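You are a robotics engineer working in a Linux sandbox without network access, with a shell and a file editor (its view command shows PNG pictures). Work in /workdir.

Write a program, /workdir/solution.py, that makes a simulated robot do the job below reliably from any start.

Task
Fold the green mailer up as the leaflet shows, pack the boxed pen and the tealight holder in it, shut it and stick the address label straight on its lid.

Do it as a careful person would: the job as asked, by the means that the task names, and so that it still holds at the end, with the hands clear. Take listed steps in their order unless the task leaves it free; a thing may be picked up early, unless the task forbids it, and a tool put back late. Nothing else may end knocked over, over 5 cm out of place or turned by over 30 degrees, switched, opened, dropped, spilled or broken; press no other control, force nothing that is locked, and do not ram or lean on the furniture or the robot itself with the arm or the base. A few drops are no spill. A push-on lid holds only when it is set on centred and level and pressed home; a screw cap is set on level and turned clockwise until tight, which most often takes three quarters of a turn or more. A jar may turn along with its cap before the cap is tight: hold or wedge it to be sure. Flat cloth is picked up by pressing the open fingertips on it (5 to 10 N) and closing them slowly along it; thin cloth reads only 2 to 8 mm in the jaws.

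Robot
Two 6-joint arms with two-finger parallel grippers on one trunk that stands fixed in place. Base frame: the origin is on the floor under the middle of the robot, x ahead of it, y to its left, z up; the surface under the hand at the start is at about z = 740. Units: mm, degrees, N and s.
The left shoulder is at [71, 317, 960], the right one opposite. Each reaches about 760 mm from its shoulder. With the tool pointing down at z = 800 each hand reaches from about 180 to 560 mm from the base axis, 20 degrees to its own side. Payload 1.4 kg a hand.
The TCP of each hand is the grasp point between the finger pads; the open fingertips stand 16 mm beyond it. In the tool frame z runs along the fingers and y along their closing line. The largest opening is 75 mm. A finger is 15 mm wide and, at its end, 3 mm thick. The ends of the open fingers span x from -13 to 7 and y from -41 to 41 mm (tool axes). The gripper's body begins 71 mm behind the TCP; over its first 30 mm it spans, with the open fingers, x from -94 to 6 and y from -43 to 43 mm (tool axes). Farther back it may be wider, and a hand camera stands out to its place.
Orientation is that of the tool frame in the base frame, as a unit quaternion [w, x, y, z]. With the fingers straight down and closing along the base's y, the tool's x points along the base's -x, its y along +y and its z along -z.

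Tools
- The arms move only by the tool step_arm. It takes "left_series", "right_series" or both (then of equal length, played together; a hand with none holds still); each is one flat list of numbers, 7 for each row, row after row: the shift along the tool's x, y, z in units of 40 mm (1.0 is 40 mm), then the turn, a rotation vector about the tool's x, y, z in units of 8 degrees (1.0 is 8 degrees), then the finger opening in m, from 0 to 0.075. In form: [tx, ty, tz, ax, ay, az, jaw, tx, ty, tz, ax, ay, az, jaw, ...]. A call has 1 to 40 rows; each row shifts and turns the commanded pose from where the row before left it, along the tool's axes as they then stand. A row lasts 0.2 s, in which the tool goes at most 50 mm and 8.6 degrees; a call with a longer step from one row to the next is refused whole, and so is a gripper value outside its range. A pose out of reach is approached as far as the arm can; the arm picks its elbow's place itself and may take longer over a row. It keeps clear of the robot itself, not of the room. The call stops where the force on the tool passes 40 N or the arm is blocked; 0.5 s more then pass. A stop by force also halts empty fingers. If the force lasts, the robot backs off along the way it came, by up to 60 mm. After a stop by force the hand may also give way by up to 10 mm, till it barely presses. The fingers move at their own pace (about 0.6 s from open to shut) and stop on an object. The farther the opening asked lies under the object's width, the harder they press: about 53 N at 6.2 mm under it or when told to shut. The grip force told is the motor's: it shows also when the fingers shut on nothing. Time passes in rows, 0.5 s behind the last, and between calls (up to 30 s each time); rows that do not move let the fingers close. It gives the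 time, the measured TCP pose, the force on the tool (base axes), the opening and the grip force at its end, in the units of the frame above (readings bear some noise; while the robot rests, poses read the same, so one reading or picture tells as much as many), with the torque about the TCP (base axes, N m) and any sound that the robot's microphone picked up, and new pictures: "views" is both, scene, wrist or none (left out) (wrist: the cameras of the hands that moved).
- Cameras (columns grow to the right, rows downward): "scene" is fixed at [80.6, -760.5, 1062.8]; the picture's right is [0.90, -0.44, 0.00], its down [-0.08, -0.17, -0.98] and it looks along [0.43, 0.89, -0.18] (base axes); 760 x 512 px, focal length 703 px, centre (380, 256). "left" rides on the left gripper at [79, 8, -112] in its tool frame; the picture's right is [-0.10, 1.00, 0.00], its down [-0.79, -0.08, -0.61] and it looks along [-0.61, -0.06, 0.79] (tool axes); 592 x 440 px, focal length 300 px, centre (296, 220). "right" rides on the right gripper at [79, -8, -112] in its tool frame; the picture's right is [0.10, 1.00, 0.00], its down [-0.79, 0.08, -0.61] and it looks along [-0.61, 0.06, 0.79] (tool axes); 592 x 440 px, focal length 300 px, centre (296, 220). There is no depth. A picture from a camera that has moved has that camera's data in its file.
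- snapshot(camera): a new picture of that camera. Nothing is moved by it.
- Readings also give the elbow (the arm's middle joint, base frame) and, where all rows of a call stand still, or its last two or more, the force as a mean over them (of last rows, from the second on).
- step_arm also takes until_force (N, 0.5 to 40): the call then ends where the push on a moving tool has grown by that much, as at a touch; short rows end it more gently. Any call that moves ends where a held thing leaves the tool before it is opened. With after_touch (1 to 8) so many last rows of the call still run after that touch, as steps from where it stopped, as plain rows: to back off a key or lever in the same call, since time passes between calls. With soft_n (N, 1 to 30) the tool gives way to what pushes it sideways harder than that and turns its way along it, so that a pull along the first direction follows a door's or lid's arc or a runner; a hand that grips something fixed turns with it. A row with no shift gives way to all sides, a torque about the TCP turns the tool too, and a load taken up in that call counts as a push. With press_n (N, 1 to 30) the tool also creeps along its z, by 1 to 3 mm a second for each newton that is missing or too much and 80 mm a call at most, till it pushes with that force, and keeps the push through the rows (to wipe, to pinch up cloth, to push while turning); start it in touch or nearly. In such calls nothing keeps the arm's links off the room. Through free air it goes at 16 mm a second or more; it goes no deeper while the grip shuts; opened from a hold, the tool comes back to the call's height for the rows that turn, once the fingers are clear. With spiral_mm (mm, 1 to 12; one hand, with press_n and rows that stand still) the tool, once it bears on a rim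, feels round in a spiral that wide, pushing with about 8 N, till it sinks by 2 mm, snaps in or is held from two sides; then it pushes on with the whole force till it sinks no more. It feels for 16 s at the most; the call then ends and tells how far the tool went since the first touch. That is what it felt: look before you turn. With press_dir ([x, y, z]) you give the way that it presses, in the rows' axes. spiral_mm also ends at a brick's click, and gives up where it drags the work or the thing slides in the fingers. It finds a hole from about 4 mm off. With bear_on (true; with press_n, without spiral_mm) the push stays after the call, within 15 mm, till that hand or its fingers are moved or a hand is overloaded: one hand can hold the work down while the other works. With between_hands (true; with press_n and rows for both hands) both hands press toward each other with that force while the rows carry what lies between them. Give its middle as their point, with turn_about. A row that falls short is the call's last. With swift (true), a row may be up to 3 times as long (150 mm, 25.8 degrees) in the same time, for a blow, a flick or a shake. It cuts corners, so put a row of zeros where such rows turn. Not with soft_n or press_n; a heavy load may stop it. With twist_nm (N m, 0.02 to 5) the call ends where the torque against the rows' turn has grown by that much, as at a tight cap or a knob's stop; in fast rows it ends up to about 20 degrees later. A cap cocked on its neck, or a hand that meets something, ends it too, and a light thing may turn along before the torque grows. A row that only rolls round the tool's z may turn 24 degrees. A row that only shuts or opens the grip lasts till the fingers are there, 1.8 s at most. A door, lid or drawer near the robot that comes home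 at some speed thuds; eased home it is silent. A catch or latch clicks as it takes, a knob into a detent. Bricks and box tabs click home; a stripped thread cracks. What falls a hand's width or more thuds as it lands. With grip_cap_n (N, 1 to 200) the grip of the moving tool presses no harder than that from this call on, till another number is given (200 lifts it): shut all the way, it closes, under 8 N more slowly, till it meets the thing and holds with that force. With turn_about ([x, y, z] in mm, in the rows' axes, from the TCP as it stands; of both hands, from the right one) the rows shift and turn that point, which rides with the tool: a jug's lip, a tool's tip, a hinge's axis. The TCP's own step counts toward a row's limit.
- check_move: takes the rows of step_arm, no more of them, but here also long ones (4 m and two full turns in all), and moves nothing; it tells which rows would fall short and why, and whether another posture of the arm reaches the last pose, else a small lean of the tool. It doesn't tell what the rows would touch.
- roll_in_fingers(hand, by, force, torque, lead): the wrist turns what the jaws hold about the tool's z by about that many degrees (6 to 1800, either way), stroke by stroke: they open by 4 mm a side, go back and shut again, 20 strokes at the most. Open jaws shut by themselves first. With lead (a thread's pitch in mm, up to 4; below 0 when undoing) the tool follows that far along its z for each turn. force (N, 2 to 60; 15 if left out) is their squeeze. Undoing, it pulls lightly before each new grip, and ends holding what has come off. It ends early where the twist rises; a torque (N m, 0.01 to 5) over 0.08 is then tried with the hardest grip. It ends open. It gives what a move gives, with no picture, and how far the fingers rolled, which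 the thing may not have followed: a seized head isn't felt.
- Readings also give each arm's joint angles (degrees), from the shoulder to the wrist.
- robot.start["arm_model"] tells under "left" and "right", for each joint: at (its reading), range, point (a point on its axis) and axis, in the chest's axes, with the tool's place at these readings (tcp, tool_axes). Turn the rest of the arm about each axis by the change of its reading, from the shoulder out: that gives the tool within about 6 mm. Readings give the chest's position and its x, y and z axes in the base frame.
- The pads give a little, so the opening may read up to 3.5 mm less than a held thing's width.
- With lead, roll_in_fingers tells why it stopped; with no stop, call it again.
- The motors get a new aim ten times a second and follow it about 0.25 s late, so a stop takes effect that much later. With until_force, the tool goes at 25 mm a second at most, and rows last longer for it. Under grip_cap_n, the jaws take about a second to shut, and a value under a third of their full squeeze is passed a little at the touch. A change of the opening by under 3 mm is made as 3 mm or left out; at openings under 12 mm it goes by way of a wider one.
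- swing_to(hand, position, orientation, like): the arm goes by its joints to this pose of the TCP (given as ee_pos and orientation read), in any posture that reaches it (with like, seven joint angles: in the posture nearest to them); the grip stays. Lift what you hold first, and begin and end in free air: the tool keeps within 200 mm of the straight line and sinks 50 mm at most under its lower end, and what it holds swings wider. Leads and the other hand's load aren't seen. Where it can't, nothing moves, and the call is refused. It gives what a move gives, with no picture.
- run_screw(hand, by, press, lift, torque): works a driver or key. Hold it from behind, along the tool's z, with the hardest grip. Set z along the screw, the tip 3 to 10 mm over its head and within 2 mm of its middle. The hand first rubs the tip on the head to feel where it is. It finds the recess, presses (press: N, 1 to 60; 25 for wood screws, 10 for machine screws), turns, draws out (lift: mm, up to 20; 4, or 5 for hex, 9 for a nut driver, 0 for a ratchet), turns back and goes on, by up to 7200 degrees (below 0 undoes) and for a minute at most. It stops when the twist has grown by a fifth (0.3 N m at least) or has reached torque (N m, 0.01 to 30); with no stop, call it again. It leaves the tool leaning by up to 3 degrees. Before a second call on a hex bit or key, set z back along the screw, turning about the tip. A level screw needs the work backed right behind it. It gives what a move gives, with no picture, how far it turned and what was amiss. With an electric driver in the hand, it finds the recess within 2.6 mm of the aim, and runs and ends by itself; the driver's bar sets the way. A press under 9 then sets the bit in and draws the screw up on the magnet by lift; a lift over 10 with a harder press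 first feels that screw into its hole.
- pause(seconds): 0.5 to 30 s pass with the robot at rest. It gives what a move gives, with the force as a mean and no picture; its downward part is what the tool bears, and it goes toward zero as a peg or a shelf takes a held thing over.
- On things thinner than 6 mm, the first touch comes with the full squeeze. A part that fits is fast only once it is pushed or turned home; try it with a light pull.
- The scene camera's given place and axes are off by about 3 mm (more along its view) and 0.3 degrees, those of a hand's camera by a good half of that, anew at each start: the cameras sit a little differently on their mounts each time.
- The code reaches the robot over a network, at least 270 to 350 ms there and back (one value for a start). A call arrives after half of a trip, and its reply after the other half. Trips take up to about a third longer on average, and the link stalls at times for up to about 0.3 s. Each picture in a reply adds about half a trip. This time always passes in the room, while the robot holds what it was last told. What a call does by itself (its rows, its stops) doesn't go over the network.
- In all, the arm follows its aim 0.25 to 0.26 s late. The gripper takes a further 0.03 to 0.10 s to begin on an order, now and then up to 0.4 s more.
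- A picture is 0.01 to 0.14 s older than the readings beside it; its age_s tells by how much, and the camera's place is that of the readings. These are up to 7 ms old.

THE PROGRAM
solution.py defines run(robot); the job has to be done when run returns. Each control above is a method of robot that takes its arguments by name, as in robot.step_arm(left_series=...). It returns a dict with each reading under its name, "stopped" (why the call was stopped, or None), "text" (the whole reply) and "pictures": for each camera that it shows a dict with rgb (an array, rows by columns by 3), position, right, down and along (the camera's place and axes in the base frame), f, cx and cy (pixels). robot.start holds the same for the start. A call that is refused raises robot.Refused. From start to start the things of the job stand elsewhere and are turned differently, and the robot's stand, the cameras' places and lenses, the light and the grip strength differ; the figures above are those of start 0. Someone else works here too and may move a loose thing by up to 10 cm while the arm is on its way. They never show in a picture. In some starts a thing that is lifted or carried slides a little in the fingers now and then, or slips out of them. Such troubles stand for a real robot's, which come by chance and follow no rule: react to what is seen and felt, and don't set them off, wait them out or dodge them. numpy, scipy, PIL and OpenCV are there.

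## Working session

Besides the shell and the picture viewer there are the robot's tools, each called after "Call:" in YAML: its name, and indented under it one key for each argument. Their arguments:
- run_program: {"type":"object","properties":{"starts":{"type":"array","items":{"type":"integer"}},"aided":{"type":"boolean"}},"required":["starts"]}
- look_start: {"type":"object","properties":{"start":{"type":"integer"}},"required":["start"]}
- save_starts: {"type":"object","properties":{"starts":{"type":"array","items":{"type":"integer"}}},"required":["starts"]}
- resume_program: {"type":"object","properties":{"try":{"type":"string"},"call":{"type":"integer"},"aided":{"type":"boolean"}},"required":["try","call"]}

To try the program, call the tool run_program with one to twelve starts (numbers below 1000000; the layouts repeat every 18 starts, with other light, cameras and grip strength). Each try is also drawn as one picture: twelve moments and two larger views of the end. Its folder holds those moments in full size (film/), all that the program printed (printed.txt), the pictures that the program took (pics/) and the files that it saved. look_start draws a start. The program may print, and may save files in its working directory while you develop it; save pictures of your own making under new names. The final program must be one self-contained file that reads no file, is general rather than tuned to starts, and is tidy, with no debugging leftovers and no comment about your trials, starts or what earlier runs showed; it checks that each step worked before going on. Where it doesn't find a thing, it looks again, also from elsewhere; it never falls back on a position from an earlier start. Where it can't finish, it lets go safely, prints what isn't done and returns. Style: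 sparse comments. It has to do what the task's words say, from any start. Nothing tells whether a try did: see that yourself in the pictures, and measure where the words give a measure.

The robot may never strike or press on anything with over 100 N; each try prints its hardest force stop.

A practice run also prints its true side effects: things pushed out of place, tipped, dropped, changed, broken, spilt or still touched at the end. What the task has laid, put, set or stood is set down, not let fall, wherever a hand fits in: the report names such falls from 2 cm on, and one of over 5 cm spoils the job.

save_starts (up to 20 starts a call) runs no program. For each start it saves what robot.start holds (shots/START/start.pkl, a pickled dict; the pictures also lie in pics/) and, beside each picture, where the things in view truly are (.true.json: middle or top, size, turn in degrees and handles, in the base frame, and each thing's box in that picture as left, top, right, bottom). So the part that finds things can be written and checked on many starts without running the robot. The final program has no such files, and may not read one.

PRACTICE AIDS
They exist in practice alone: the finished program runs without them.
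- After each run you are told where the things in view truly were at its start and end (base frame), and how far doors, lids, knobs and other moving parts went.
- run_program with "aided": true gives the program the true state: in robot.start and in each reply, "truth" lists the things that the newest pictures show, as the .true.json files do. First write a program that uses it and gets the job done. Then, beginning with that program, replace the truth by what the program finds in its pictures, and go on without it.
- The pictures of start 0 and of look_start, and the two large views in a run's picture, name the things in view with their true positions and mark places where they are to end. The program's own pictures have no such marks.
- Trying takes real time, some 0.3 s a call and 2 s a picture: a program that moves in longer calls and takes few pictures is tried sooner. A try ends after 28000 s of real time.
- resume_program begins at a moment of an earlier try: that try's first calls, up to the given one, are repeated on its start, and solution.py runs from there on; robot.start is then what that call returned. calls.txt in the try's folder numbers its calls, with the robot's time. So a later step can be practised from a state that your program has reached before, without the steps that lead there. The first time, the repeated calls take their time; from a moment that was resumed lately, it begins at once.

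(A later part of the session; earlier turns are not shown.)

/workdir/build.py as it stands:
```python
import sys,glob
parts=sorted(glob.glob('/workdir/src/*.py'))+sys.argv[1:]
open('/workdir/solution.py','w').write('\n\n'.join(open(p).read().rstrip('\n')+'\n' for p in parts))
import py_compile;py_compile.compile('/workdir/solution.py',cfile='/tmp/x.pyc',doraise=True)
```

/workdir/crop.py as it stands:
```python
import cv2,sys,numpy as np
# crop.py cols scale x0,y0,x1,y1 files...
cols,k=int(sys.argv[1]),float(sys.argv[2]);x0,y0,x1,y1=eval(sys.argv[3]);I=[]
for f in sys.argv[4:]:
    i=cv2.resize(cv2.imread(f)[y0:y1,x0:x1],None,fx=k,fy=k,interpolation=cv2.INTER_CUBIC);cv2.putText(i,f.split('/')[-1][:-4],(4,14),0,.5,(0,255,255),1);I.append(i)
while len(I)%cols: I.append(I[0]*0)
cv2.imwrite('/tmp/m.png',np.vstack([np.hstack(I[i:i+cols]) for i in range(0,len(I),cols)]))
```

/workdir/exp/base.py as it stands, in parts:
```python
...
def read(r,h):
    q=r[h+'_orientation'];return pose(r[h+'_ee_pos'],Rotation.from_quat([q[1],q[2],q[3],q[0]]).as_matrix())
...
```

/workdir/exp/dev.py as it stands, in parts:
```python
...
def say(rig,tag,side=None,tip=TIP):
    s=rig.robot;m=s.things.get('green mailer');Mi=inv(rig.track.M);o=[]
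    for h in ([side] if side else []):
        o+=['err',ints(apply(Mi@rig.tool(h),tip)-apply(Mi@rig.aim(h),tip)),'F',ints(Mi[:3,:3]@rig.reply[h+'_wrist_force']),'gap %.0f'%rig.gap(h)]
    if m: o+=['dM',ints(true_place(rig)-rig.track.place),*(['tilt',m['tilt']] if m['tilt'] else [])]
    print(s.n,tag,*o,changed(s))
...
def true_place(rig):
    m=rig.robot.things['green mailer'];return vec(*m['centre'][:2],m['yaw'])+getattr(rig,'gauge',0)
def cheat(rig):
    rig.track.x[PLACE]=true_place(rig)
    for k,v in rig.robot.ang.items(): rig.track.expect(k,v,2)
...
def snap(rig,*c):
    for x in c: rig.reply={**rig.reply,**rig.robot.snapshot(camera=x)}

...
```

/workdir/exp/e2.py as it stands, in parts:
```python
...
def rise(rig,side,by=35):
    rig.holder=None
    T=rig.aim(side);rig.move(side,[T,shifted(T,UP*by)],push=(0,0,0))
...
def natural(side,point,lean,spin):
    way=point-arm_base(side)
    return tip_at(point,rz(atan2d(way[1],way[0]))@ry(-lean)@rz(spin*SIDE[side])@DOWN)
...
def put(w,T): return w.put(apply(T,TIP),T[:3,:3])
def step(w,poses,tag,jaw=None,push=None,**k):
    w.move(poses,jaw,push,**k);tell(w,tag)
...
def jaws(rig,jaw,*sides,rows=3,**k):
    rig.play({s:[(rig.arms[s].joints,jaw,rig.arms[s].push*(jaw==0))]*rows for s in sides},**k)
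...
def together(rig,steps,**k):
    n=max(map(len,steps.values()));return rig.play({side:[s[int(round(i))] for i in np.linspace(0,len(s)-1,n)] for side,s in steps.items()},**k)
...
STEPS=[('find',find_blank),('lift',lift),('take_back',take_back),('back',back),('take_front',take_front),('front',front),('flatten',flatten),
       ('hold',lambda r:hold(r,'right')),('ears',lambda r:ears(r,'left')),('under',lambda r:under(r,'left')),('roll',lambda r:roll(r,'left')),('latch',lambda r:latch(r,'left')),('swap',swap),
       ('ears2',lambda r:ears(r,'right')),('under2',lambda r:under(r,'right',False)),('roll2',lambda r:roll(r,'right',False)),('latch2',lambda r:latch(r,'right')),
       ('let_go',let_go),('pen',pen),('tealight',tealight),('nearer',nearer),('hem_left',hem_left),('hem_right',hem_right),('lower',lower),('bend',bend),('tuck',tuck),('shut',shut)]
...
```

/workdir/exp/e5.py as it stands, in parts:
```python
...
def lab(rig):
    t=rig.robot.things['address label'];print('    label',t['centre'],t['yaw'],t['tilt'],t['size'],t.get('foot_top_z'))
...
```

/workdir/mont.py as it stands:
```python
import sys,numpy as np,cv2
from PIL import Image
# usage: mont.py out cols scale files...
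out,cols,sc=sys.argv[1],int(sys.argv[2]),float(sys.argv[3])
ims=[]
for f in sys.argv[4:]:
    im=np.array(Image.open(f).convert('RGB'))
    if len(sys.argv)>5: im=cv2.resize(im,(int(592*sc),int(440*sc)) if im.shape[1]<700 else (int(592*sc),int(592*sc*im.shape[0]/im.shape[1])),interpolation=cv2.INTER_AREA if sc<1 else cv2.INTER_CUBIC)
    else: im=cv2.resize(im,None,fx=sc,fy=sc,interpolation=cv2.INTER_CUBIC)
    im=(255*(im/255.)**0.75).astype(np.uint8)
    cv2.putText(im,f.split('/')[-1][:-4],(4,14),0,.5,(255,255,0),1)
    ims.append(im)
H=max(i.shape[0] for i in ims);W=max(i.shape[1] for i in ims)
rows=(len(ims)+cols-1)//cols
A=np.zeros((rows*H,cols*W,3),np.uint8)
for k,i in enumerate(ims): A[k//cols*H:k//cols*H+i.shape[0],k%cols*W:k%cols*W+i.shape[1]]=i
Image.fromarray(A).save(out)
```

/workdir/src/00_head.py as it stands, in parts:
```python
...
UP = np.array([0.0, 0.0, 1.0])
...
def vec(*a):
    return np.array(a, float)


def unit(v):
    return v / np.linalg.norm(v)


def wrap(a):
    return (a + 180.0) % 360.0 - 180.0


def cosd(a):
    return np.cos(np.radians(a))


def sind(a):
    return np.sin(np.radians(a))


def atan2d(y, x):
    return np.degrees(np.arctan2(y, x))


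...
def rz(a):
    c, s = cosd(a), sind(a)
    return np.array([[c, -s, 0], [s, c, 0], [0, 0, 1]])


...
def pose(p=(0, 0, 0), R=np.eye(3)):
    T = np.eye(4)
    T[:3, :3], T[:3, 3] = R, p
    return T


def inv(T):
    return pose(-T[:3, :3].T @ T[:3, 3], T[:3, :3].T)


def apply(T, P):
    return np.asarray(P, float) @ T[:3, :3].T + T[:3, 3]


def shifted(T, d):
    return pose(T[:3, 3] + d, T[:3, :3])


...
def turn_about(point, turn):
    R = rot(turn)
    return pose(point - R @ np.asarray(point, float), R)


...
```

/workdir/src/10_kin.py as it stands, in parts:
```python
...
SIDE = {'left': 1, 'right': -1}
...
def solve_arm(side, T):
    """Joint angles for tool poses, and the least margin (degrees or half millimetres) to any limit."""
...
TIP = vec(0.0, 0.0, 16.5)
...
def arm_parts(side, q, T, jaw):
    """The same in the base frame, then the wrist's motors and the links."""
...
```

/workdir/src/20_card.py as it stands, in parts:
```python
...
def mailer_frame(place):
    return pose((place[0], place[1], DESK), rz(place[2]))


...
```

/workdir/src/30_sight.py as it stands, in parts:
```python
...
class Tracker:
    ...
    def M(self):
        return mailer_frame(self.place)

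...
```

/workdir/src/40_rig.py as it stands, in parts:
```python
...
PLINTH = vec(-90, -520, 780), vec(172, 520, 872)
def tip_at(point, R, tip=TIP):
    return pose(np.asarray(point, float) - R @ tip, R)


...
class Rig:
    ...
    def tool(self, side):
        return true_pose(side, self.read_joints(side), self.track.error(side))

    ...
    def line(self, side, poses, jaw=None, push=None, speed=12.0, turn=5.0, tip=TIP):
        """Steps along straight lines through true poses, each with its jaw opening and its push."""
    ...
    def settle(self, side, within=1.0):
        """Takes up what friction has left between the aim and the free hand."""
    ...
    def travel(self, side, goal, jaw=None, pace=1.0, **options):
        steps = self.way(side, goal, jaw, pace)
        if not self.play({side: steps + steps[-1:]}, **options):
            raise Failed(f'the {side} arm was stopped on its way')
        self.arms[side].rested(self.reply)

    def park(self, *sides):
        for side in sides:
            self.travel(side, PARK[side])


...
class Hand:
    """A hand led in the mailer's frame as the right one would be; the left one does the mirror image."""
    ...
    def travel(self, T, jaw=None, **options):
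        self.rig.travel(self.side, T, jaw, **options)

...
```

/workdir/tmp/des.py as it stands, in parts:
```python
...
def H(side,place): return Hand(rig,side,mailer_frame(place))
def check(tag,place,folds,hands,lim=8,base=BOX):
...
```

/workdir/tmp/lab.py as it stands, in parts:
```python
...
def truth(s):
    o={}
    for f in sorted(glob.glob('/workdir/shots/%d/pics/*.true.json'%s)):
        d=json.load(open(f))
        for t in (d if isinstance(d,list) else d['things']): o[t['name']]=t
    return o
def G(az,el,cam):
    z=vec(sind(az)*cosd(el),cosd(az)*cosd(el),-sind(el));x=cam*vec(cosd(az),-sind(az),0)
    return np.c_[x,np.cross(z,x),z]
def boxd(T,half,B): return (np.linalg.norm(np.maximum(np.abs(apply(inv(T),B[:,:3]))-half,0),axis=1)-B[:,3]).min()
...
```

View /tmp/m.png

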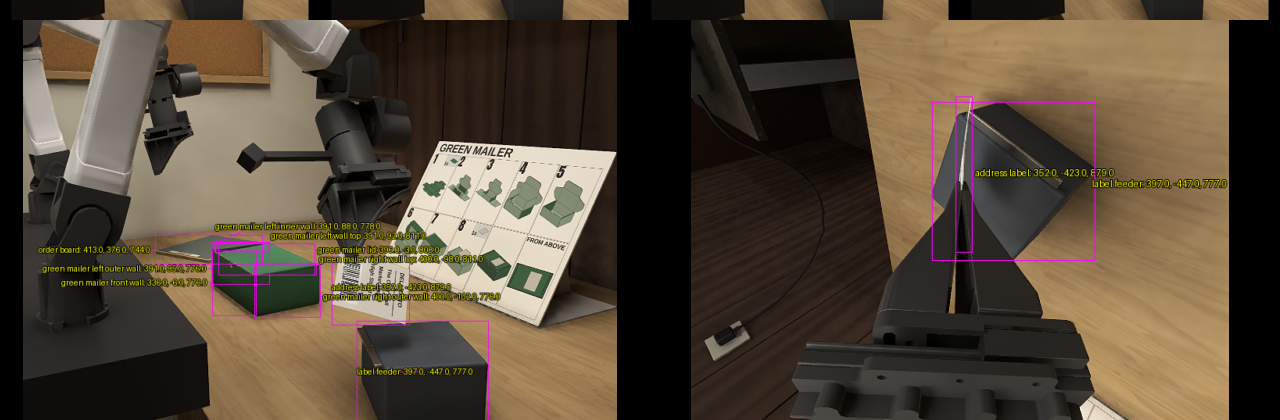

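```bash
cd /workdir
cat > tmp/lab2.py <<'E'
exec(open('/workdir/tmp/lab.py').read().split("if __name__")[0])
PL=(pose((PLINTH[0]+PLINTH[1])/2),(PLINTH[1]-PLINTH[0])/2)
for s in range(18):
    t=truth(s);l=t['address label'];M=pose(l['centre'],rz(l['yaw']))
    print(s,l['centre'][:2],l['yaw'],end=' | ')
    for az in (-90,-60,-30,0,30,60,90):
        o=''
        for cam in (1,-1):
          for el in (20,30,40,50,55,60,65,70,75):
            R=G(az,el,cam);p=vec(-18*np.clip(az/60,-1,1),-32,0);way=vec(sind(az),cosd(az),0);jaw=min(75,22/cosd(el))
            ok=True
            for T,j in ((M@tip_at(p,R),0),(M@tip_at(p-8*way+R[:,1]*(-cam if R[2,1]*cam<0 else cam)*0+np.sign(R[2,1])*R[:,1]*(jaw/2-10),R),jaw)):
                q,m=solve_arm('right',T);B=np.vstack(arm_parts('right',q,T,j)[:-1])
                ok&=m>8 and boxd(*PL,B)>12 and boxd(M@pose((0,42,-38)),vec(60,59,37),B[B[:,3]>0])>5 and (B[:,2]-B[:,3]).min()>750
            if ok: o+='%d%s'%(el,'+-'[cam<0]);break
        print('%d:%s'%(az,o),end='  ')
    print()
E
python3 tmp/lab2.py
```

```text
0 [386.0, -282.0] -76.0 | -90:40-  -60:20-  -30:30-  0:55+50-  30:40+55-  60:30+  90:20+  
1 [275.0, -364.0] -118.0 | -90:50-  -60:75-  -30:75-  0:70+  30:40+  60:40+  90:30+30-  
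2 [456.0, -284.0] -97.0 | -90:30-  -60:20-  -30:40+20-  0:30+40-  30:20+  60:20+  90:50+  
3 [360.0, -433.0] -111.0 | -90:40-  -60:50-  -30:40-  0:50+50-  30:40+  60:20+  90:30+  
4 [301.0, -356.0] -84.0 | -90:40-  -60:50-  -30:50-  0:70+65-  30:60+  60:40+  90:40+  
5 [385.0, -324.0] -63.0 | -90:55-  -60:40-  -30:20-  0:30-  30:50+50-  60:30+  90:20+  
6 [424.0, -467.0] -68.0 | -90:75-  -60:65-  -30:30-  0:20-  30:30+30-  60:30+40-  90:20+  
7 [321.0, -441.0] -96.0 | -90:50-  -60:50-  -30:50-  0:70+60-  30:55+70-  60:40+  90:20+  
8 [224.0, -367.0] -96.0 | -90:  -60:  -30:  0:  30:  60:  90:40+  
9 [436.0, -338.0] -69.0 | -90:60-  -60:40-  -30:20-  0:20-  30:40+40-  60:20+  90:20+  
10 [244.0, -358.0] -105.0 | -90:65-  -60:  -30:  0:  30:  60:50+  90:40+  
11 [280.0, -463.0] -92.0 | -90:50-  -60:50-  -30:70-  0:75-  30:70+  60:50+  90:40+  
12 [368.0, -435.0] -89.0 | -90:55-  -60:40-  -30:40-  0:40-  30:50+50-  60:30+  90:20+  
13 [266.0, -524.0] -70.0 | -90:65+65-  -60:60-  -30:40-  0:50-  30:  60:  90:50+  
14 [373.0, -443.0] -67.0 | -90:65-  -60:55-  -30:30-  0:40-  30:50+40-  60:50+50-  90:20+  
15 [321.0, -381.0] -123.0 | -90:50-  -60:50-  -30:65+55-  0:50+70-  30:40+  60:20+  90:40+  
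16 [341.0, -307.0] -94.0 | -90:30-  -60:50-  -30:50-  0:60+60-  30:40+  60:40+  90:30+  
17 [409.0, -340.0] -97.0 | -90:40-  -60:20-  -30:30-  0:50+50-  30:20+  60:20+  90:40+  
```

```bash
cd /workdir && cat > tmp/lab3.py <<'E'
exec(open('/workdir/tmp/lab.py').read().split("if __name__")[0])
def hold(place,az,eps,z):
    L=mailer_frame(place)@pose((19,0,70));return L@tip_at((-18,-33,z),G(az,eps,1))
for place in [(420,-20,y) for y in(-30,-15,0,15,30)]+[(400,-60,0),(400,0,0),(440,-60,0),(420,-60,-15)]:
    for az in (60,):
        w=H('left',place)
        check('%s az%d'%(place,az),place,{'lid':90,'tuck':90,'left wing':90,'right wing':90},{'right':(hold(place,az,22,6),0),'left':(natural('left',apply(mailer_frame(place),(30,25,71)),25,0),0)})
        print('     hi',solve_arm('right',hold(place,az,35,70))[1].round(),'out',solve_arm('right',hold(place,az,22,6)@pose((0,0,-50)))[1].round())
E
python3 tmp/lab3.py
```

```text
(420, -20, -30) az60 R ik35 f+:lid=0 f+:tuck=6 f-:lid=3 body:Lo=-6 body:front=-3 L ik43 f+:lid=1 f-:lid=1 arms 22 cam-body
     hi 45.0 out 30.0
(420, -20, -15) az60 R ik24 f+:lid=0 f+:tuck=6 f-:lid=3 body:Lo=-6 body:front=-3 L ik47 f+:lid=1 f-:lid=1 arms 54 body-f-
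     hi 40.0 out 23.0
(420, -20, 0) az60 R ik12(j4) f+:lid=0 f+:tuck=6 f-:lid=3 body:Lo=-6 body:front=-3 L ik52 f+:lid=1 f-:lid=1 arms 56 body-f-
     hi 33.0 out 9.0
(420, -20, 15) az60 R ik10(j4) f+:lid=0 f+:tuck=6 f-:lid=3 body:Lo=-6 body:front=-3 L ik56 f+:lid=1 f-:lid=1 arms 55 f--f-
     hi 23.0 out 6.0
(420, -20, 30) az60 R ik14(j6) f+:lid=0 f+:tuck=6 f-:lid=3 body:Lo=-6 body:front=-3 L ik61 f+:lid=1 f-:lid=1 arms 53 f--f-
     hi 9.0 out 11.0
(400, -60, 0) az60 R ik2(j4) f+:lid=0 f+:tuck=6 f-:lid=3 body:Lo=-6 body:front=-3 L ik47 f+:lid=1 f-:lid=1 arms 56 f--f-
     hi 24.0 out -3.0
(400, 0, 0) az60 R ik14(j4) f+:lid=0 f+:tuck=6 f-:lid=3 body:Lo=-6 body:front=-3 L ik64 f+:lid=1 f-:lid=1 arms 56 body-f-
     hi 34.0 out 11.0
(440, -60, 0) az60 R ik9(j4) f+:lid=0 f+:tuck=6 f-:lid=3 body:Lo=-6 body:front=-3 L ik32 f+:lid=1 f-:lid=1 arms 57 f--f-
     hi 31.0 out 4.0
(420, -60, -15) az60 R ik16 f+:lid=0 f+:tuck=6 f-:lid=3 body:Lo=-6 body:front=-3 L ik35 f+:lid=1 f-:lid=1 arms 55 body-f-
     hi 33.0 out 15.0
```

```bash
cd /workdir && cat > exp/e5.py <<'E'
def slant(az,el,cam):
    z=vec(sind(az)*cosd(el),cosd(az)*cosd(el),-sind(el));x=cam*vec(cosd(az),-sind(az),0)
    return np.c_[x,np.cross(z,x),z]
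def lab(rig):
    t=rig.robot.things['address label'];m=rig.robot.things['green mailer'];P=apply(inv(mailer_frame(true_place(rig)-rig.gauge)),t['centre'])
    print('    label',P,wrap(t['yaw']-m['yaw']),t['tilt'],t.get('foot_top_z'),{k:v for k,v in t.items() if k not in('name','centre','size','yaw','tilt','foot_top_z','box')})
def spin_box(rig,goal=(420,-20,-20)):
    cheat(rig);start=rig.track.place.copy();miss=np.subtract(goal,start);a=start[2]+miss[2]/2+90
    spot=rz(-a)@vec(-70,0,0)
    def at(side,s,z): return natural(side,apply(mailer_frame(start+s*miss),spot*SIDE[side]+UP*(70+z)),18,-25) @ pose()
    def lean(side,T): return turn_about(apply(T,TIP),vec(-12*SIDE[side],0,0))@T
    for side in SIDE: rig.travel(side,lean(side,at(side,0,30)),jaw=0)
    def path(side):
        S=np.linspace(0,1,11);way=[unit(at(side,s+.01,0)[:3,3]-at(side,s,0)[:3,3]) for s in S]
        return rig.line(side,[lean(side,T) for T in [at(side,0,5),at(side,0,1)]+[at(side,s,1) for s in S]+[at(side,1,1),at(side,1,1),at(side,1,40)]],push=[(0,0,0),(0,0,-6)]+[w*2.5-UP*6 for w in way]+[-UP*4,(0,0,0),(0,0,0)],speed=10)
    together(rig,{side:path(side) for side in SIDE},views='both');cheat(rig);say(rig,'spun');print(rig.track.place);rig.park('left')
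def pick_label(rig,az=75,el=45,cam=1):
    t=rig.robot.things['address label'];M=pose(vec(*t['centre'])+np.r_[rig.gauge[:2],0],rz(t['yaw']));R=slant(az,el,cam);w=Hand(rig,'right',M)
    way=vec(sind(az),cosd(az),0);p=vec(-18,-34,2);at=lambda d,z:w.put(p+d*way+z*UP,R)
    w.travel(at(-30,45),jaw=34);step(w,[at(-25,0)],'beside');rig.settle('right');step(w,[at(0,0)],'in',speed=5)
    jaws(rig,0,'right')
    step(w,[at(2,12),at(8,35),at(10,90)],'up90',speed=5,views='both');lab(rig)
    t=rig.robot.things['address label'];c=apply(inv(rig.tool('right')),vec(*t['centre'])+np.r_[rig.gauge[:2],0])-TIP
    rig.az=az-(atan2d(-c[0],c[2])*-1+(az-atan2d(18,34)));print('centre in tool',c,'az',rig.az)
def lay_at(rig,eps,z,d=0):
    w=Hand(rig,'right',rig.track.M@pose((19,0,70)));way=vec(sind(rig.az),cosd(rig.az),0)
    return w,w.put(vec(-18,-34,z)+d*way,slant(rig.az,eps,1))
def lay(rig):
    cheat(rig);w,T=lay_at(rig,32,90,8)
    rig.travel('left',natural('left',apply(rig.track.M,(30,60,150)),15,-40),jaw=0)
    w.travel(T,pace=.6,views='both');rig.settle('right');lab(rig)
    for z,d in ((60,10),(45,10),(32,7),(20,4),(9,2)): step(w,[lay_at(rig,32,z,d)[1]],'z=%d'%z,speed=5,views='both');lab(rig)
def pin(rig):
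    cheat(rig);at=lambda u,v,z:natural('left',apply(rig.track.M,(19+u,v,70+z)),22,-20);h=Hand(rig,'left')
    h.travel(at(15,28,25));step(h,[at(15,28,4),at(15,28,0),at(15,28,0)],'pinned',push=[(0,0,0),(0,0,-5),(0,0,-10)],views='both');lab(rig)
    step(h,[at(15,28,0),at(15,28,12),at(5,0,12),at(5,0,0),at(5,0,0)],'pinned2',push=[(0,0,0)]*3+[(0,0,-5),(0,0,-10)],views='both');lab(rig)
def free(rig):
    w,T=lay_at(rig,32,9,2);up=T[:3,1]*np.sign(T[2,1])
    step(w,[shifted(T,up*5)]*3,'open',jaw=14,views='both');lab(rig)
    for d in (-8,-16,-28,-45): step(w,[shifted(lay_at(rig,32,8,d)[1],up*5)],'d=%d'%d,speed=4,views='both');lab(rig)
    rise(rig,'right',50);rig.park('right');rise(rig,'left',60);snap(rig,'scene','left');lab(rig)
STEPS+=[('spin_box',spin_box),('pick_label',pick_label),('lay',lay),('pin',pin),('free',free)]
E
python3 build.py exp/dev.py exp/e2.py exp/e5.py
```

```text
(no output)
```

Call:
resume_program:
  try: "070_start3"
  call: 200
  aided: true

```text
start 3: the program ran to its end; ended at 552 s after 24 calls; force stops 1, the hardest at 40 N; side effects: ml label is still touched; picture: runs/072_start3/film.png
truly, at the start (base frame, mm): green mailer middle [384.0, -3.0, 741.0], turned -75.0 degrees; boxed pen middle [456.0, 402.0, 758.0], turned -58.0 degrees; green mailer inside top [387.0, -2.0, 743.0], turned -75.0 degrees; tealight holder middle [388.0, 339.0, 759.0], turned -60.0 degrees; address label middle [360.0, -433.0, 815.0], turned -111.0 degrees; green mailer right front ear middle [326.0, -144.0, 741.0], turned to -0.0 degrees (shut 90.0, open 0.0); green mailer front wall middle [294.0, -27.0, 741.0], turned to 0.0 degrees (shut 90.0, open 0.0); green mailer right outer wall middle [418.0, -131.0, 741.0], turned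 to -0.0 degrees (shut 90.0, open 0.0); green mailer left inner wall middle [330.0, 198.0, 741.0], turned to 0.0 degrees (shut 90.0, open 0.0); green mailer left wall top middle [339.0, 162.0, 741.0], turned to 0.0 degrees (shut 90.0, open 0.0); green mailer right wall top middle [428.0, -168.0, 741.0], turned to 0.0 degrees (shut 90.0, open 0.0); green mailer left outer wall middle [349.0, 126.0, 741.0], turned to -0.0 degrees (shut 90.0, open 0.0); green mailer right inner wall middle [437.0, -204.0, 741.0], turned to 0.0 degrees (shut 90.0, open 0.0); green mailer left back ear middle [441.0, 138.0, 741.0], turned to 0.0 degrees (shut 90.0, open 0.0); green mailer left front ear middle [263.0, 91.0, 741.0], turned to -0.0 degrees (shut 90.0, open 0.0); green mailer right back ear middle [504.0, -96.0, 741.0], turned to 0.0 degrees (shut 90.0, open 0.0)
truly, at the end (base frame, mm): green mailer middle [422.0, -3.0, 741.0], turned -42.0 degrees; address label middle [437.0, -14.0, 817.0], turned -30.0 degrees; green mailer lid middle [422.0, -3.0, 808.0], turned to 91.4 degrees (shut 90.0, open 0.0); green mailer tuck flap middle [385.0, -45.0, 775.0], turned to 88.2 degrees (shut 90.0, open 0.0); green mailer front wall middle [383.0, -48.0, 776.0], turned to 89.4 degrees (shut 90.0, open 0.0); green mailer back wall middle [461.0, 41.0, 776.0], turned to 90.9 degrees (shut 90.0, open 0.0); green mailer right wall top middle [493.0, -66.0, 811.0], turned to 81.4 degrees (shut 90.0, open 0.0); green mailer right inner wall middle [490.0, -64.0, 778.0], turned to 97.9 degrees (shut 90.0, open 0.0); green mailer left wall top middle [351.0, 60.0, 811.0], turned to 78.5 degrees (shut 90.0, open 0.0); green mailer right outer wall middle [496.0, -69.0, 776.0], turned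 to 89.7 degrees (shut 90.0, open 0.0); green mailer left front ear middle [329.0, 35.0, 775.0], turned to 89.5 degrees (shut 90.0, open 0.0); green mailer left inner wall middle [354.0, 57.0, 778.0], turned to 100.8 degrees (shut 90.0, open 0.0); green mailer left outer wall middle [348.0, 62.0, 776.0], turned to 89.7 degrees (shut 90.0, open 0.0); green mailer right front ear middle [471.0, -91.0, 775.0], turned to 89.5 degrees (shut 90.0, open 0.0); mailer leaflet middle [795.0, -154.0, 873.0], turned -90.0 degrees; order board middle [413.0, 376.0, 744.0], turned -60.0 degrees
truly, parts that move: green mailer right front ear turns from 90 (shut) to 0 (open) degrees: -0 at the start, -0 to 89.5 on the way, 89.5 at the end; green mailer front wall turns from 90 (shut) to 0 (open) degrees: 0 at the start, 0 to 89.4 on the way, 89.4 at the end; green mailer right outer wall turns from 90 (shut) to 0 (open) degrees: -0 at the start, -0 to 89.7 on the way, 89.7 at the end; green mailer left inner wall turns from 90 (shut) to 0 (open) degrees: 0 at the start, 0 to 100.8 on the way, 100.8 at the end; green mailer left wall top turns from 90 (shut) to 0 (open) degrees: 0 at the start, 0 to 78.6 on the way, 78.5 at the end; green mailer right wall top turns from 90 (shut) to 0 (open) degrees: 0 at the start, 0 to 81.4 on the way, 81.4 at the end; green mailer left outer wall turns from 90 (shut) to 0 (open) degrees: -0 at the start, -0 to 89.7 on the way, 89.7 at the end; green mailer right inner wall turns from 90 (shut) to 0 (open) degrees: 0 at the start, 0 to 97.9 on the way, 97.9 at the end
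resume 489.1_[2 off 2.0
203 spun dM 0,0,0 Rfe=89 front=89 Ro=89 Li=100 Lt=78 Rt=81 Lo=89 Ri=97 Lbe=89 Lfe=89 Rbe=89 Lw=103 back=90 lid=91 Rw=92 tuck=88
[429.1  -4.3 -42. ]
== spin_box done: call 204 t 506
206 beside err -1,-1,0 F 0,0,2 gap 34 dM 0,0,0 
210 in err 1,2,2 F 1,1,0 gap 34 dM 0,0,0 
212 up90 err 1,0,1 F 0,-1,-2 gap 0 dM 0,0,0 
    label [ 238.5 -366.5  138. ] -85.0 52 [842.0, 913.0] {}
centre in tool [-21.4   7.9  34.9] az 59.4223684787772
== pick_label done: call 212 t 524
    label [ 19.1  -0.3 135. ] 4.0 40 [846.0, 904.0] {}
218 z=60 err 0,-1,0 F -1,-1,2 gap 0 dM 0,0,0 
    label [ 19.1  -0.3 105. ] 4.0 40 [816.0, 874.0] {}
219 z=45 err -1,-1,0 F 0,-2,2 gap 0 dM 0,0,0 
    label [21.3  1.7 95. ] 6.0 32 [811.0, 859.0] {}
220 z=32 err -1,-1,0 F 1,1,1 gap 0 dM 0,0,0 
    label [23.5  2.3 88. ] 7.0 22 [810.0, 846.0] {}
221 z=20 err 0,-1,0 F 0,-1,1 gap 0 dM 0,0,0 
    label [21.3  1.7 82. ] 10.0 11 [809.0, 834.0] {}
222 z=9 err -1,0,2 F -1,0,3 gap 0 dM 0,0,0 
    label [18.5  1.9 77. ] 12.0 2 [809.0, 825.0] {}
== lay done: call 222 t 548
   ! 224 stopped in row 4 (left hand): the force on the tool passed its limit at 40 N (the readings are from after the stop); the commanded FL [0.0, -0.3, 0.2] FR [0.2, -0.4, -0.1] stops so far: 1, the hardest at 40 N
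ERROR Failed('the left arm was stopped') pin:1322 step:1076 move:837
```

```bash
cd /workdir && ls runs/072_start3/pics | grep png | tr '\n' ' '; cd runs/072_start3/pics; F=$(ls *_scene.png | tail -6); python3 ../../../crop.py 3 1.2 130,120,530,380 $F; cp /tmp/m.png /tmp/m1.png; python3 ../../../mont.py /tmp/m.png 3 0.8 $(ls *_right.png | tail -6)
```

```text
255_scene.png 258_left.png 258_right.png 258_scene.png 267_right.png 267_scene.png 269_right.png 269_scene.png 273_right.png 273_scene.png 274_right.png 274_scene.png 275_right.png 275_scene.png 276_right.png 276_scene.png 277_right.png 277_scene.png 279_left.png 279_scene.png 
```

View /tmp/m1.png

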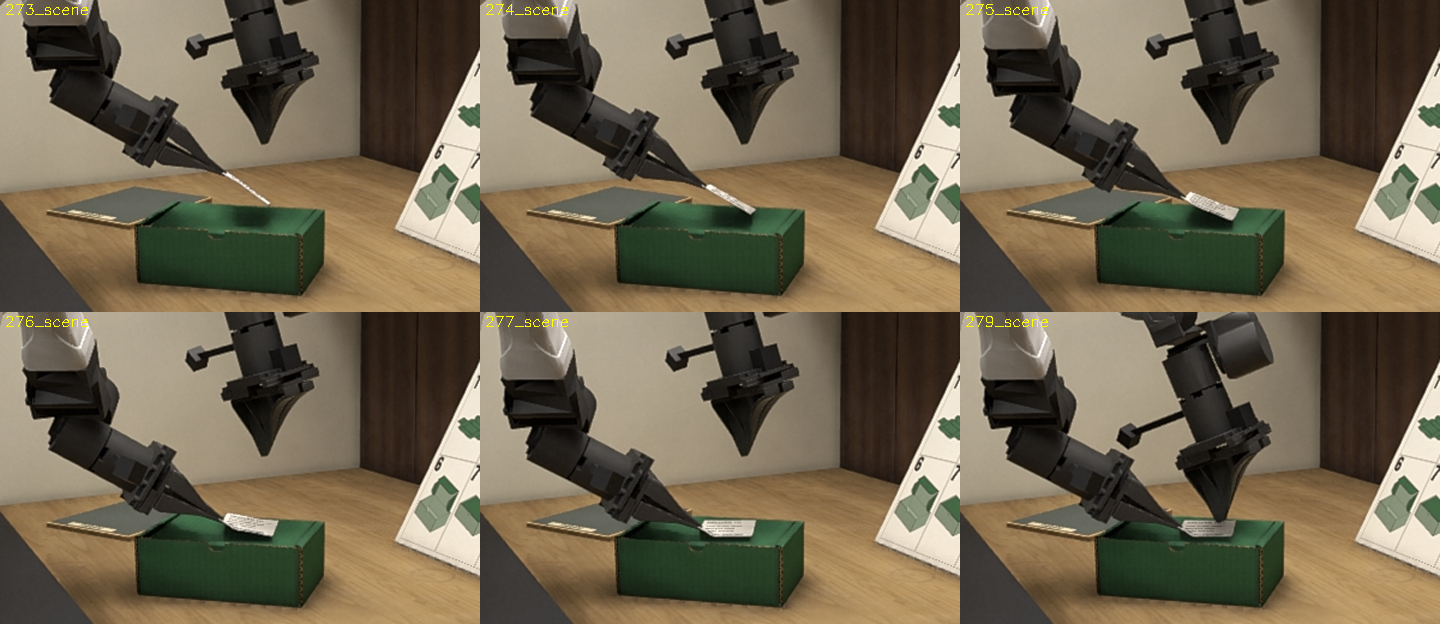

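View /tmp/m.png

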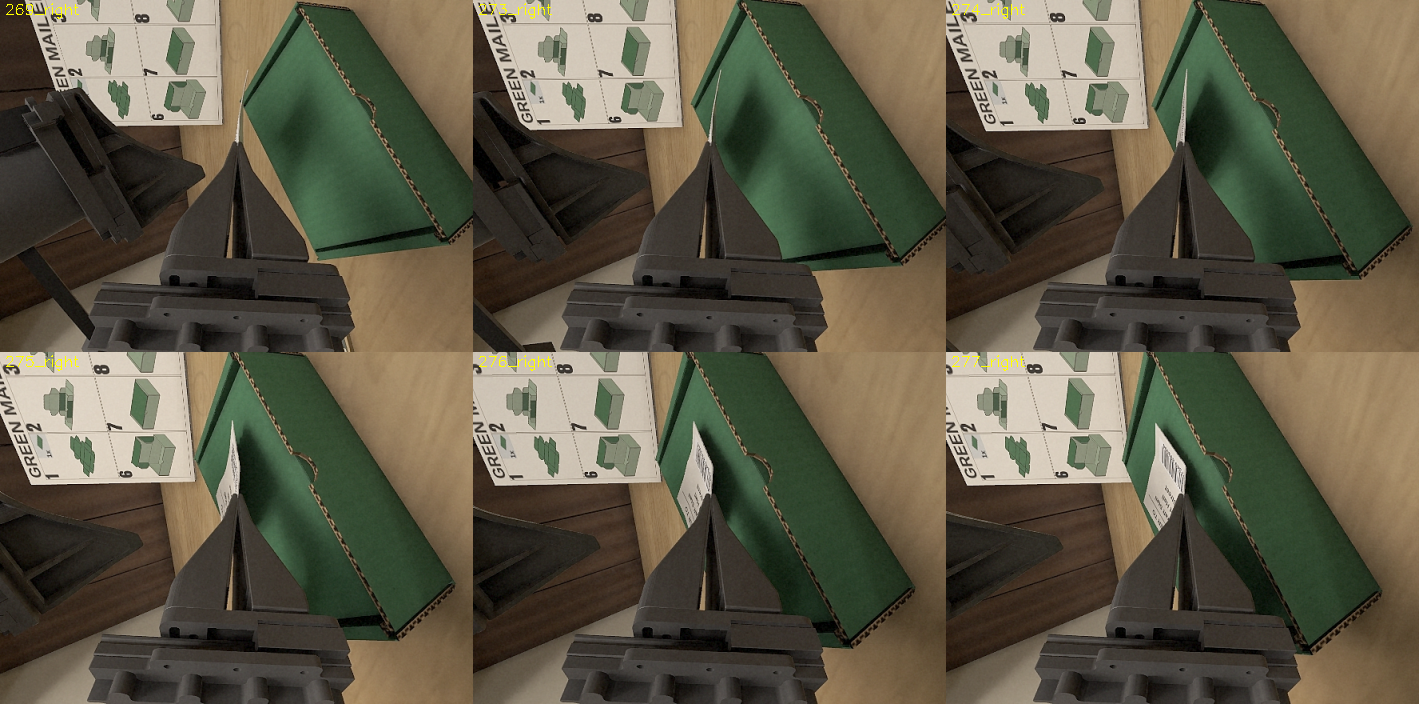

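```bash
cd /workdir && tail -3 runs/072_start3/calls.txt | cut -c1-900; cat > /tmp/a.py <<'E'
exec(open('/workdir/tmp/lab.py').read().split("if __name__")[0])
place=(429.1,-4.3,-42);M=mailer_frame(place)
TR=M@pose((19,0,70))@tip_at((-18+1.7,-34+1,9),G(59.4,32,1))
for z in (25,4,0): check('z',place,{'lid':90,'tuck':90,'left wing':90,'right wing':90},{'right':(TR,0),'left':(natural('left',apply(M,(34,28,70+z)),22,-20),0)})
E
python3 /tmp/a.py; python3 mont.py /tmp/m.png 2 1.1 runs/072_start3/pics/279_left.png runs/072_start3/pics/258_scene.png; cat runs/072_start3/pics/279_left.json
```

```text
222 548.0 s step_arm
223 550.1 s step_arm
224 551.7 s step_arm
z R ik35 f+:lid=3 f-:lid=6 L ik31 arms 25 cam-body
z R ik35 f+:lid=3 f-:lid=6 L ik33 f+:lid=0 f-:lid=-0 arms 16 cam-body
z R ik35 f+:lid=3 f-:lid=6 L ik34 f+:lid=0 f-:lid=-0 arms 16 cam-body
{"position": [396.3, 96.8, 909.3], "right": [0.8679, 0.4744, 0.1469], "down": [0.1632, -0.5518, 0.8179], "along": [0.4692, -0.6858, -0.5563], "f": 300.4, "cx": 296.0, "cy": 220.0, "age_s": 0.044}
```

View /tmp/m.png

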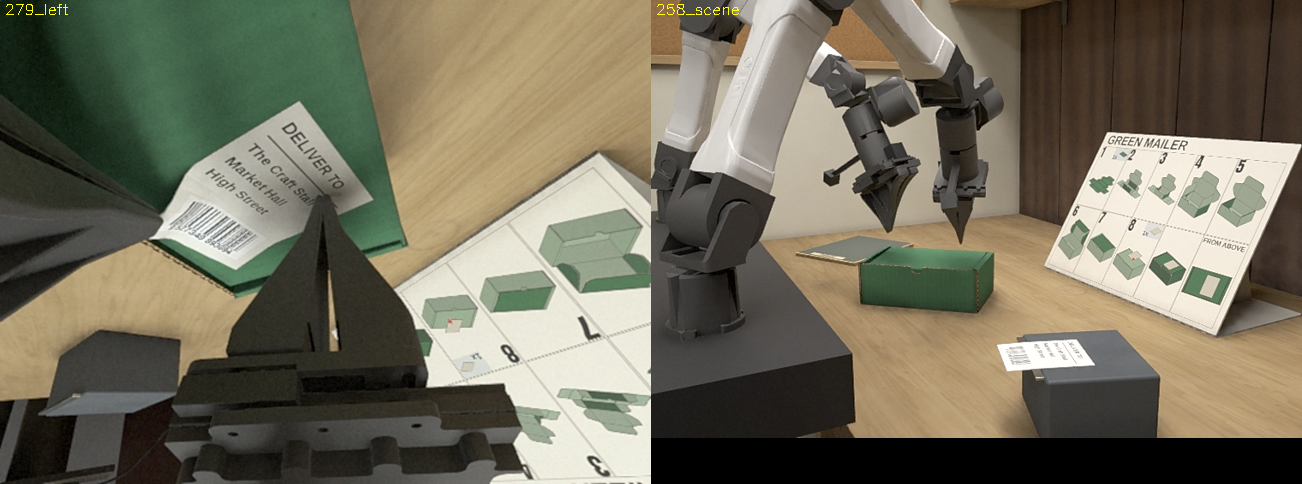

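```bash
cd /workdir && python3 - <<'E'
s=open('exp/e5.py').read()
a=s.index('def lay_at');b=s.index('STEPS+=')
s=s[:a]+'''def in_hand(rig):
    snap(rig,'right');t=rig.robot.things['address label'];T=rig.tool('right');c=apply(inv(T),vec(*t['centre'])+np.r_[rig.gauge[:2],0])-TIP
    az=90-atan2d(np.tan(np.radians(atan2d(T[1,2],T[0,2])-t['yaw']))*cosd(t['tilt']),1);rig.az=az
    rig.p=-vec(c[2]*sind(az)+c[0]*cosd(az),c[2]*cosd(az)-c[0]*sind(az),0);print('az',az,'pinch',rig.p)
def lay_at(rig,eps,z,d=0):
    w=Hand(rig,'right',rig.track.M@pose((19,0,69.5)));way=vec(sind(rig.az),cosd(rig.az),0);L=(vec(32,43,0)-rig.p)@way
    return w,w.put(rig.p+z*UP+(d+L-np.sqrt(L*L-min(z,L*sind(eps+7))**2))*way,slant(rig.az,eps,1))
def lay(rig):
    in_hand(rig);cheat(rig);w,T=lay_at(rig,32,80)
    rig.travel('left',natural('left',apply(rig.track.M,(30,60,170)),15,-65),jaw=0)
    w.travel(T,pace=.6);rig.settle('right');snap(rig,'left');lab(rig)
    for Z in ((60,50,45),(38,32,26,20),(14,8)): step(w,[lay_at(rig,32,z,.5)[1] for z in Z],'z=%d'%Z[-1],speed=5,views='scene');lab(rig)
def pin(rig):
    cheat(rig);at=lambda u,v,z:natural('left',apply(rig.track.M,(19+u,v,69.5+z)),18,-65);h=Hand(rig,'left')
    h.travel(at(15,28,35));step(h,[at(15,28,4)],'over',views='both');step(h,[at(15,28,1),at(15,28,1)],'pinned',push=[(0,0,-3),(0,0,-6)]);lab(rig)
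    step(h,[at(15,28,1),at(15,28,12),at(8,0,12),at(8,0,3),at(8,0,1),at(8,0,1)],'pinned2',push=[(0,0,0)]*4+[(0,0,-3),(0,0,-6)],views='both');lab(rig)
def free(rig):
    w,T=lay_at(rig,32,8);up=T[:3,1]*np.sign(T[2,1])
    step(w,[shifted(T,up*5)]*3,'open',jaw=14,views='both');lab(rig)
    for d in (-8,-16,-28,-45): step(w,[shifted(lay_at(rig,32,7,d)[1],up*5)],'d=%d'%d,speed=4,views='both');snap(rig,'left');lab(rig)
    rise(rig,'right',50);rig.park('right');rise(rig,'left',60);snap(rig,'scene','left');lab(rig)
'''+s[b:]
open('exp/e5.py','w').write(s)
E
python3 build.py exp/dev.py exp/e2.py exp/e5.py
```

```text
(no output)
```

Call:
resume_program:
  try: "072_start3"
  call: 212
  aided: true

```text
start 3: the program ran to its end; ended at 570 s after 25 calls; force stops 0; side effects: ml label is still touched; picture: runs/073_start3/film.png
truly, at the start (base frame, mm): green mailer middle [384.0, -3.0, 741.0], turned -75.0 degrees; boxed pen middle [456.0, 402.0, 758.0], turned -58.0 degrees; green mailer inside top [387.0, -2.0, 743.0], turned -75.0 degrees; tealight holder middle [388.0, 339.0, 759.0], turned -60.0 degrees; address label middle [360.0, -433.0, 815.0], turned -111.0 degrees; green mailer right front ear middle [326.0, -144.0, 741.0], turned to -0.0 degrees (shut 90.0, open 0.0); green mailer front wall middle [294.0, -27.0, 741.0], turned to 0.0 degrees (shut 90.0, open 0.0); green mailer right outer wall middle [418.0, -131.0, 741.0], turned to -0.0 degrees (shut 90.0, open 0.0); green mailer left inner wall middle [330.0, 198.0, 741.0], turned to 0.0 degrees (shut 90.0, open 0.0); green mailer left wall top middle [339.0, 162.0, 741.0], turned to 0.0 degrees (shut 90.0, open 0.0); green mailer right wall top middle [428.0, -168.0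, 741.0], turned to 0.0 degrees (shut 90.0, open 0.0); green mailer left outer wall middle [349.0, 126.0, 741.0], turned to -0.0 degrees (shut 90.0, open 0.0); green mailer right inner wall middle [437.0, -204.0, 741.0], turned to 0.0 degrees (shut 90.0, open 0.0); green mailer left back ear middle [441.0, 138.0, 741.0], turned to 0.0 degrees (shut 90.0, open 0.0); green mailer left front ear middle [263.0, 91.0, 741.0], turned to -0.0 degrees (shut 90.0, open 0.0); green mailer right back ear middle [504.0, -96.0, 741.0], turned to 0.0 degrees (shut 90.0, open 0.0)
truly, at the end (base frame, mm): green mailer middle [422.0, -3.0, 741.0], turned -41.0 degrees; address label middle [430.0, -17.0, 810.0], turned -40.0 degrees; green mailer lid middle [423.0, -3.0, 808.0], turned to 91.5 degrees (shut 90.0, open 0.0); green mailer tuck flap middle [385.0, -45.0, 775.0], turned to 88.1 degrees (shut 90.0, open 0.0); green mailer back wall middle [461.0, 41.0, 776.0], turned to 90.8 degrees (shut 90.0, open 0.0); green mailer front wall middle [383.0, -48.0, 776.0], turned to 89.4 degrees (shut 90.0, open 0.0); green mailer right wall top middle [494.0, -66.0, 811.0], turned to 81.4 degrees (shut 90.0, open 0.0); green mailer right lid wing middle [488.0, -59.0, 782.0], turned to 92.1 degrees (shut 90.0, open 0.0); green mailer right inner wall middle [491.0, -63.0, 778.0], turned to 97.9 degrees (shut 90.0, open 0.0); green mailer left wall top middle [351.0, 60.0, 811.0], turned to 78.5 degrees (shut 90.0, open 0.0); green mailer right outer wall middle [496.0, -68.0, 776.0], turned to 89.7 degrees (shut 90.0, open 0.0); green mailer left front ear middle [329.0, 35.0, 775.0], turned to 89.5 degrees (shut 90.0, open 0.0); green mailer left lid wing middle [362.0, 52.0,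 783.0], turned to 103.1 degrees (shut 90.0, open 0.0); green mailer left inner wall middle [353.0, 57.0, 778.0], turned to 100.8 degrees (shut 90.0, open 0.0); green mailer left outer wall middle [348.0, 62.0, 776.0], turned to 89.7 degrees (shut 90.0, open 0.0); mailer leaflet middle [795.0, -154.0, 873.0], turned -90.0 degrees
truly, parts that move: green mailer right front ear turns from 90 (shut) to 0 (open) degrees: -0 at the start, -0 to 89.5 on the way, 89.5 at the end; green mailer front wall turns from 90 (shut) to 0 (open) degrees: 0 at the start, 0 to 89.4 on the way, 89.4 at the end; green mailer right outer wall turns from 90 (shut) to 0 (open) degrees: -0 at the start, -0 to 89.7 on the way, 89.7 at the end; green mailer left inner wall turns from 90 (shut) to 0 (open) degrees: 0 at the start, 0 to 100.8 on the way, 100.8 at the end; green mailer left wall top turns from 90 (shut) to 0 (open) degrees: 0 at the start, 0 to 78.6 on the way, 78.5 at the end; green mailer right wall top turns from 90 (shut) to 0 (open) degrees: 0 at the start, 0 to 81.4 on the way, 81.4 at the end; green mailer left outer wall turns from 90 (shut) to 0 (open) degrees: -0 at the start, -0 to 89.7 on the way, 89.7 at the end; green mailer right inner wall turns from 90 (shut) to 0 (open) degrees: 0 at the start, 0 to 97.9 on the way, 97.9 at the end
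resume 523.6_[2 off 0.3
az 69.15806474791427 pinch [-25.3 -32.3  -0. ]
    label [ 25.5   0.1 124. ] -6.0 40 [835.0, 893.0] {}
220 z=45 err -1,-3,-2 F 1,0,2 gap 0 dM 0,0,0 Rfe=89 front=89 Ro=89 Li=100 Lt=78 Rt=81 Lo=89 Ri=97 Lbe=89 Lfe=89 Rbe=89 Lw=103 back=90 lid=91 Rw=92 tuck=88
    label [26.1 -2.1 94. ] -4.0 30 [811.0, 856.0] {}
221 z=20 err -1,-2,-2 F 0,1,0 gap 0 dM 0,0,0 
    label [18.2 -3.8 80. ] 0.0 8 [809.0, 831.0] {}
222 z=8 err 0,-2,4 F 0,-1,2 gap 0 dM 0,0,1 
    label [16.7 -4.  77. ] 1.0 2 [809.0, 825.0] {}
== lay done: call 222 t 547
224 over err 0,0,0 F 1,-1,1 gap 0 dM 0,0,0 
225 pinned err -1,0,1 F -5,0,6 gap 0 dM 0,0,0 
    label [16.1 -3.3 77. ] 1.0 2 [809.0, 825.0] {}
226 pinned2 err -2,1,0 F 3,0,8 gap 0 dM 0,0,0 
    label [16.1 -3.3 77. ] 1.0 2 [809.0, 825.0] {}
== pin done: call 226 t 555
227 open err 0,-3,-3 F -1,2,-2 gap 14 dM 0,0,0 
    label [14.6 -4.6 73. ] 1.0 2 [809.0, 817.0] {}
228 d=-8 err 0,-3,-2 F 1,-1,-1 gap 14 dM 0,0,0 
    label [15.2 -5.3 70. ] 1.0 2 [809.0, 812.0] {}
230 d=-16 err 0,-1,-1 F 0,0,0 gap 14 dM 0,0,0 
    label [15.2 -5.3 70. ] 1.0 2 [809.0, 812.0] {}
232 d=-28 err -1,-2,-2 F 2,-1,0 gap 14 dM 0,0,0 
    label [15.2 -5.3 70. ] 1.0 2 [809.0, 812.0] {}
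234 d=-45 err -1,-1,-1 F 2,-1,0 gap 14 dM 0,0,0 
    label [15.2 -5.3 70. ] 1.0 2 [809.0, 812.0] {}
   ! 237 right hand out of reach, approached as far as the arm can: row 1 (row 1: the arm would meet the other arm; short by 32.0 mm and 0.0 degrees)
ERROR Failed('the right arm was stopped on its way') free:1332 park:802 travel:797
```

```bash
cd /workdir/runs/073_start3/pics; ls | grep png | tr '\n' ' '; python3 ../../../mont.py /tmp/m.png 3 0.8 $(ls *_left.png | sed -n '1p;2p;3p;4p;5p;7p')
```

```text
269_right.png 269_scene.png 270_right.png 276_left.png 277_scene.png 278_scene.png 279_scene.png 281_left.png 281_scene.png 283_left.png 283_scene.png 284_right.png 284_scene.png 285_right.png 285_scene.png 286_left.png 287_right.png 287_scene.png 288_left.png 289_right.png 289_scene.png 290_left.png 291_right.png 291_scene.png 292_left.png 
```

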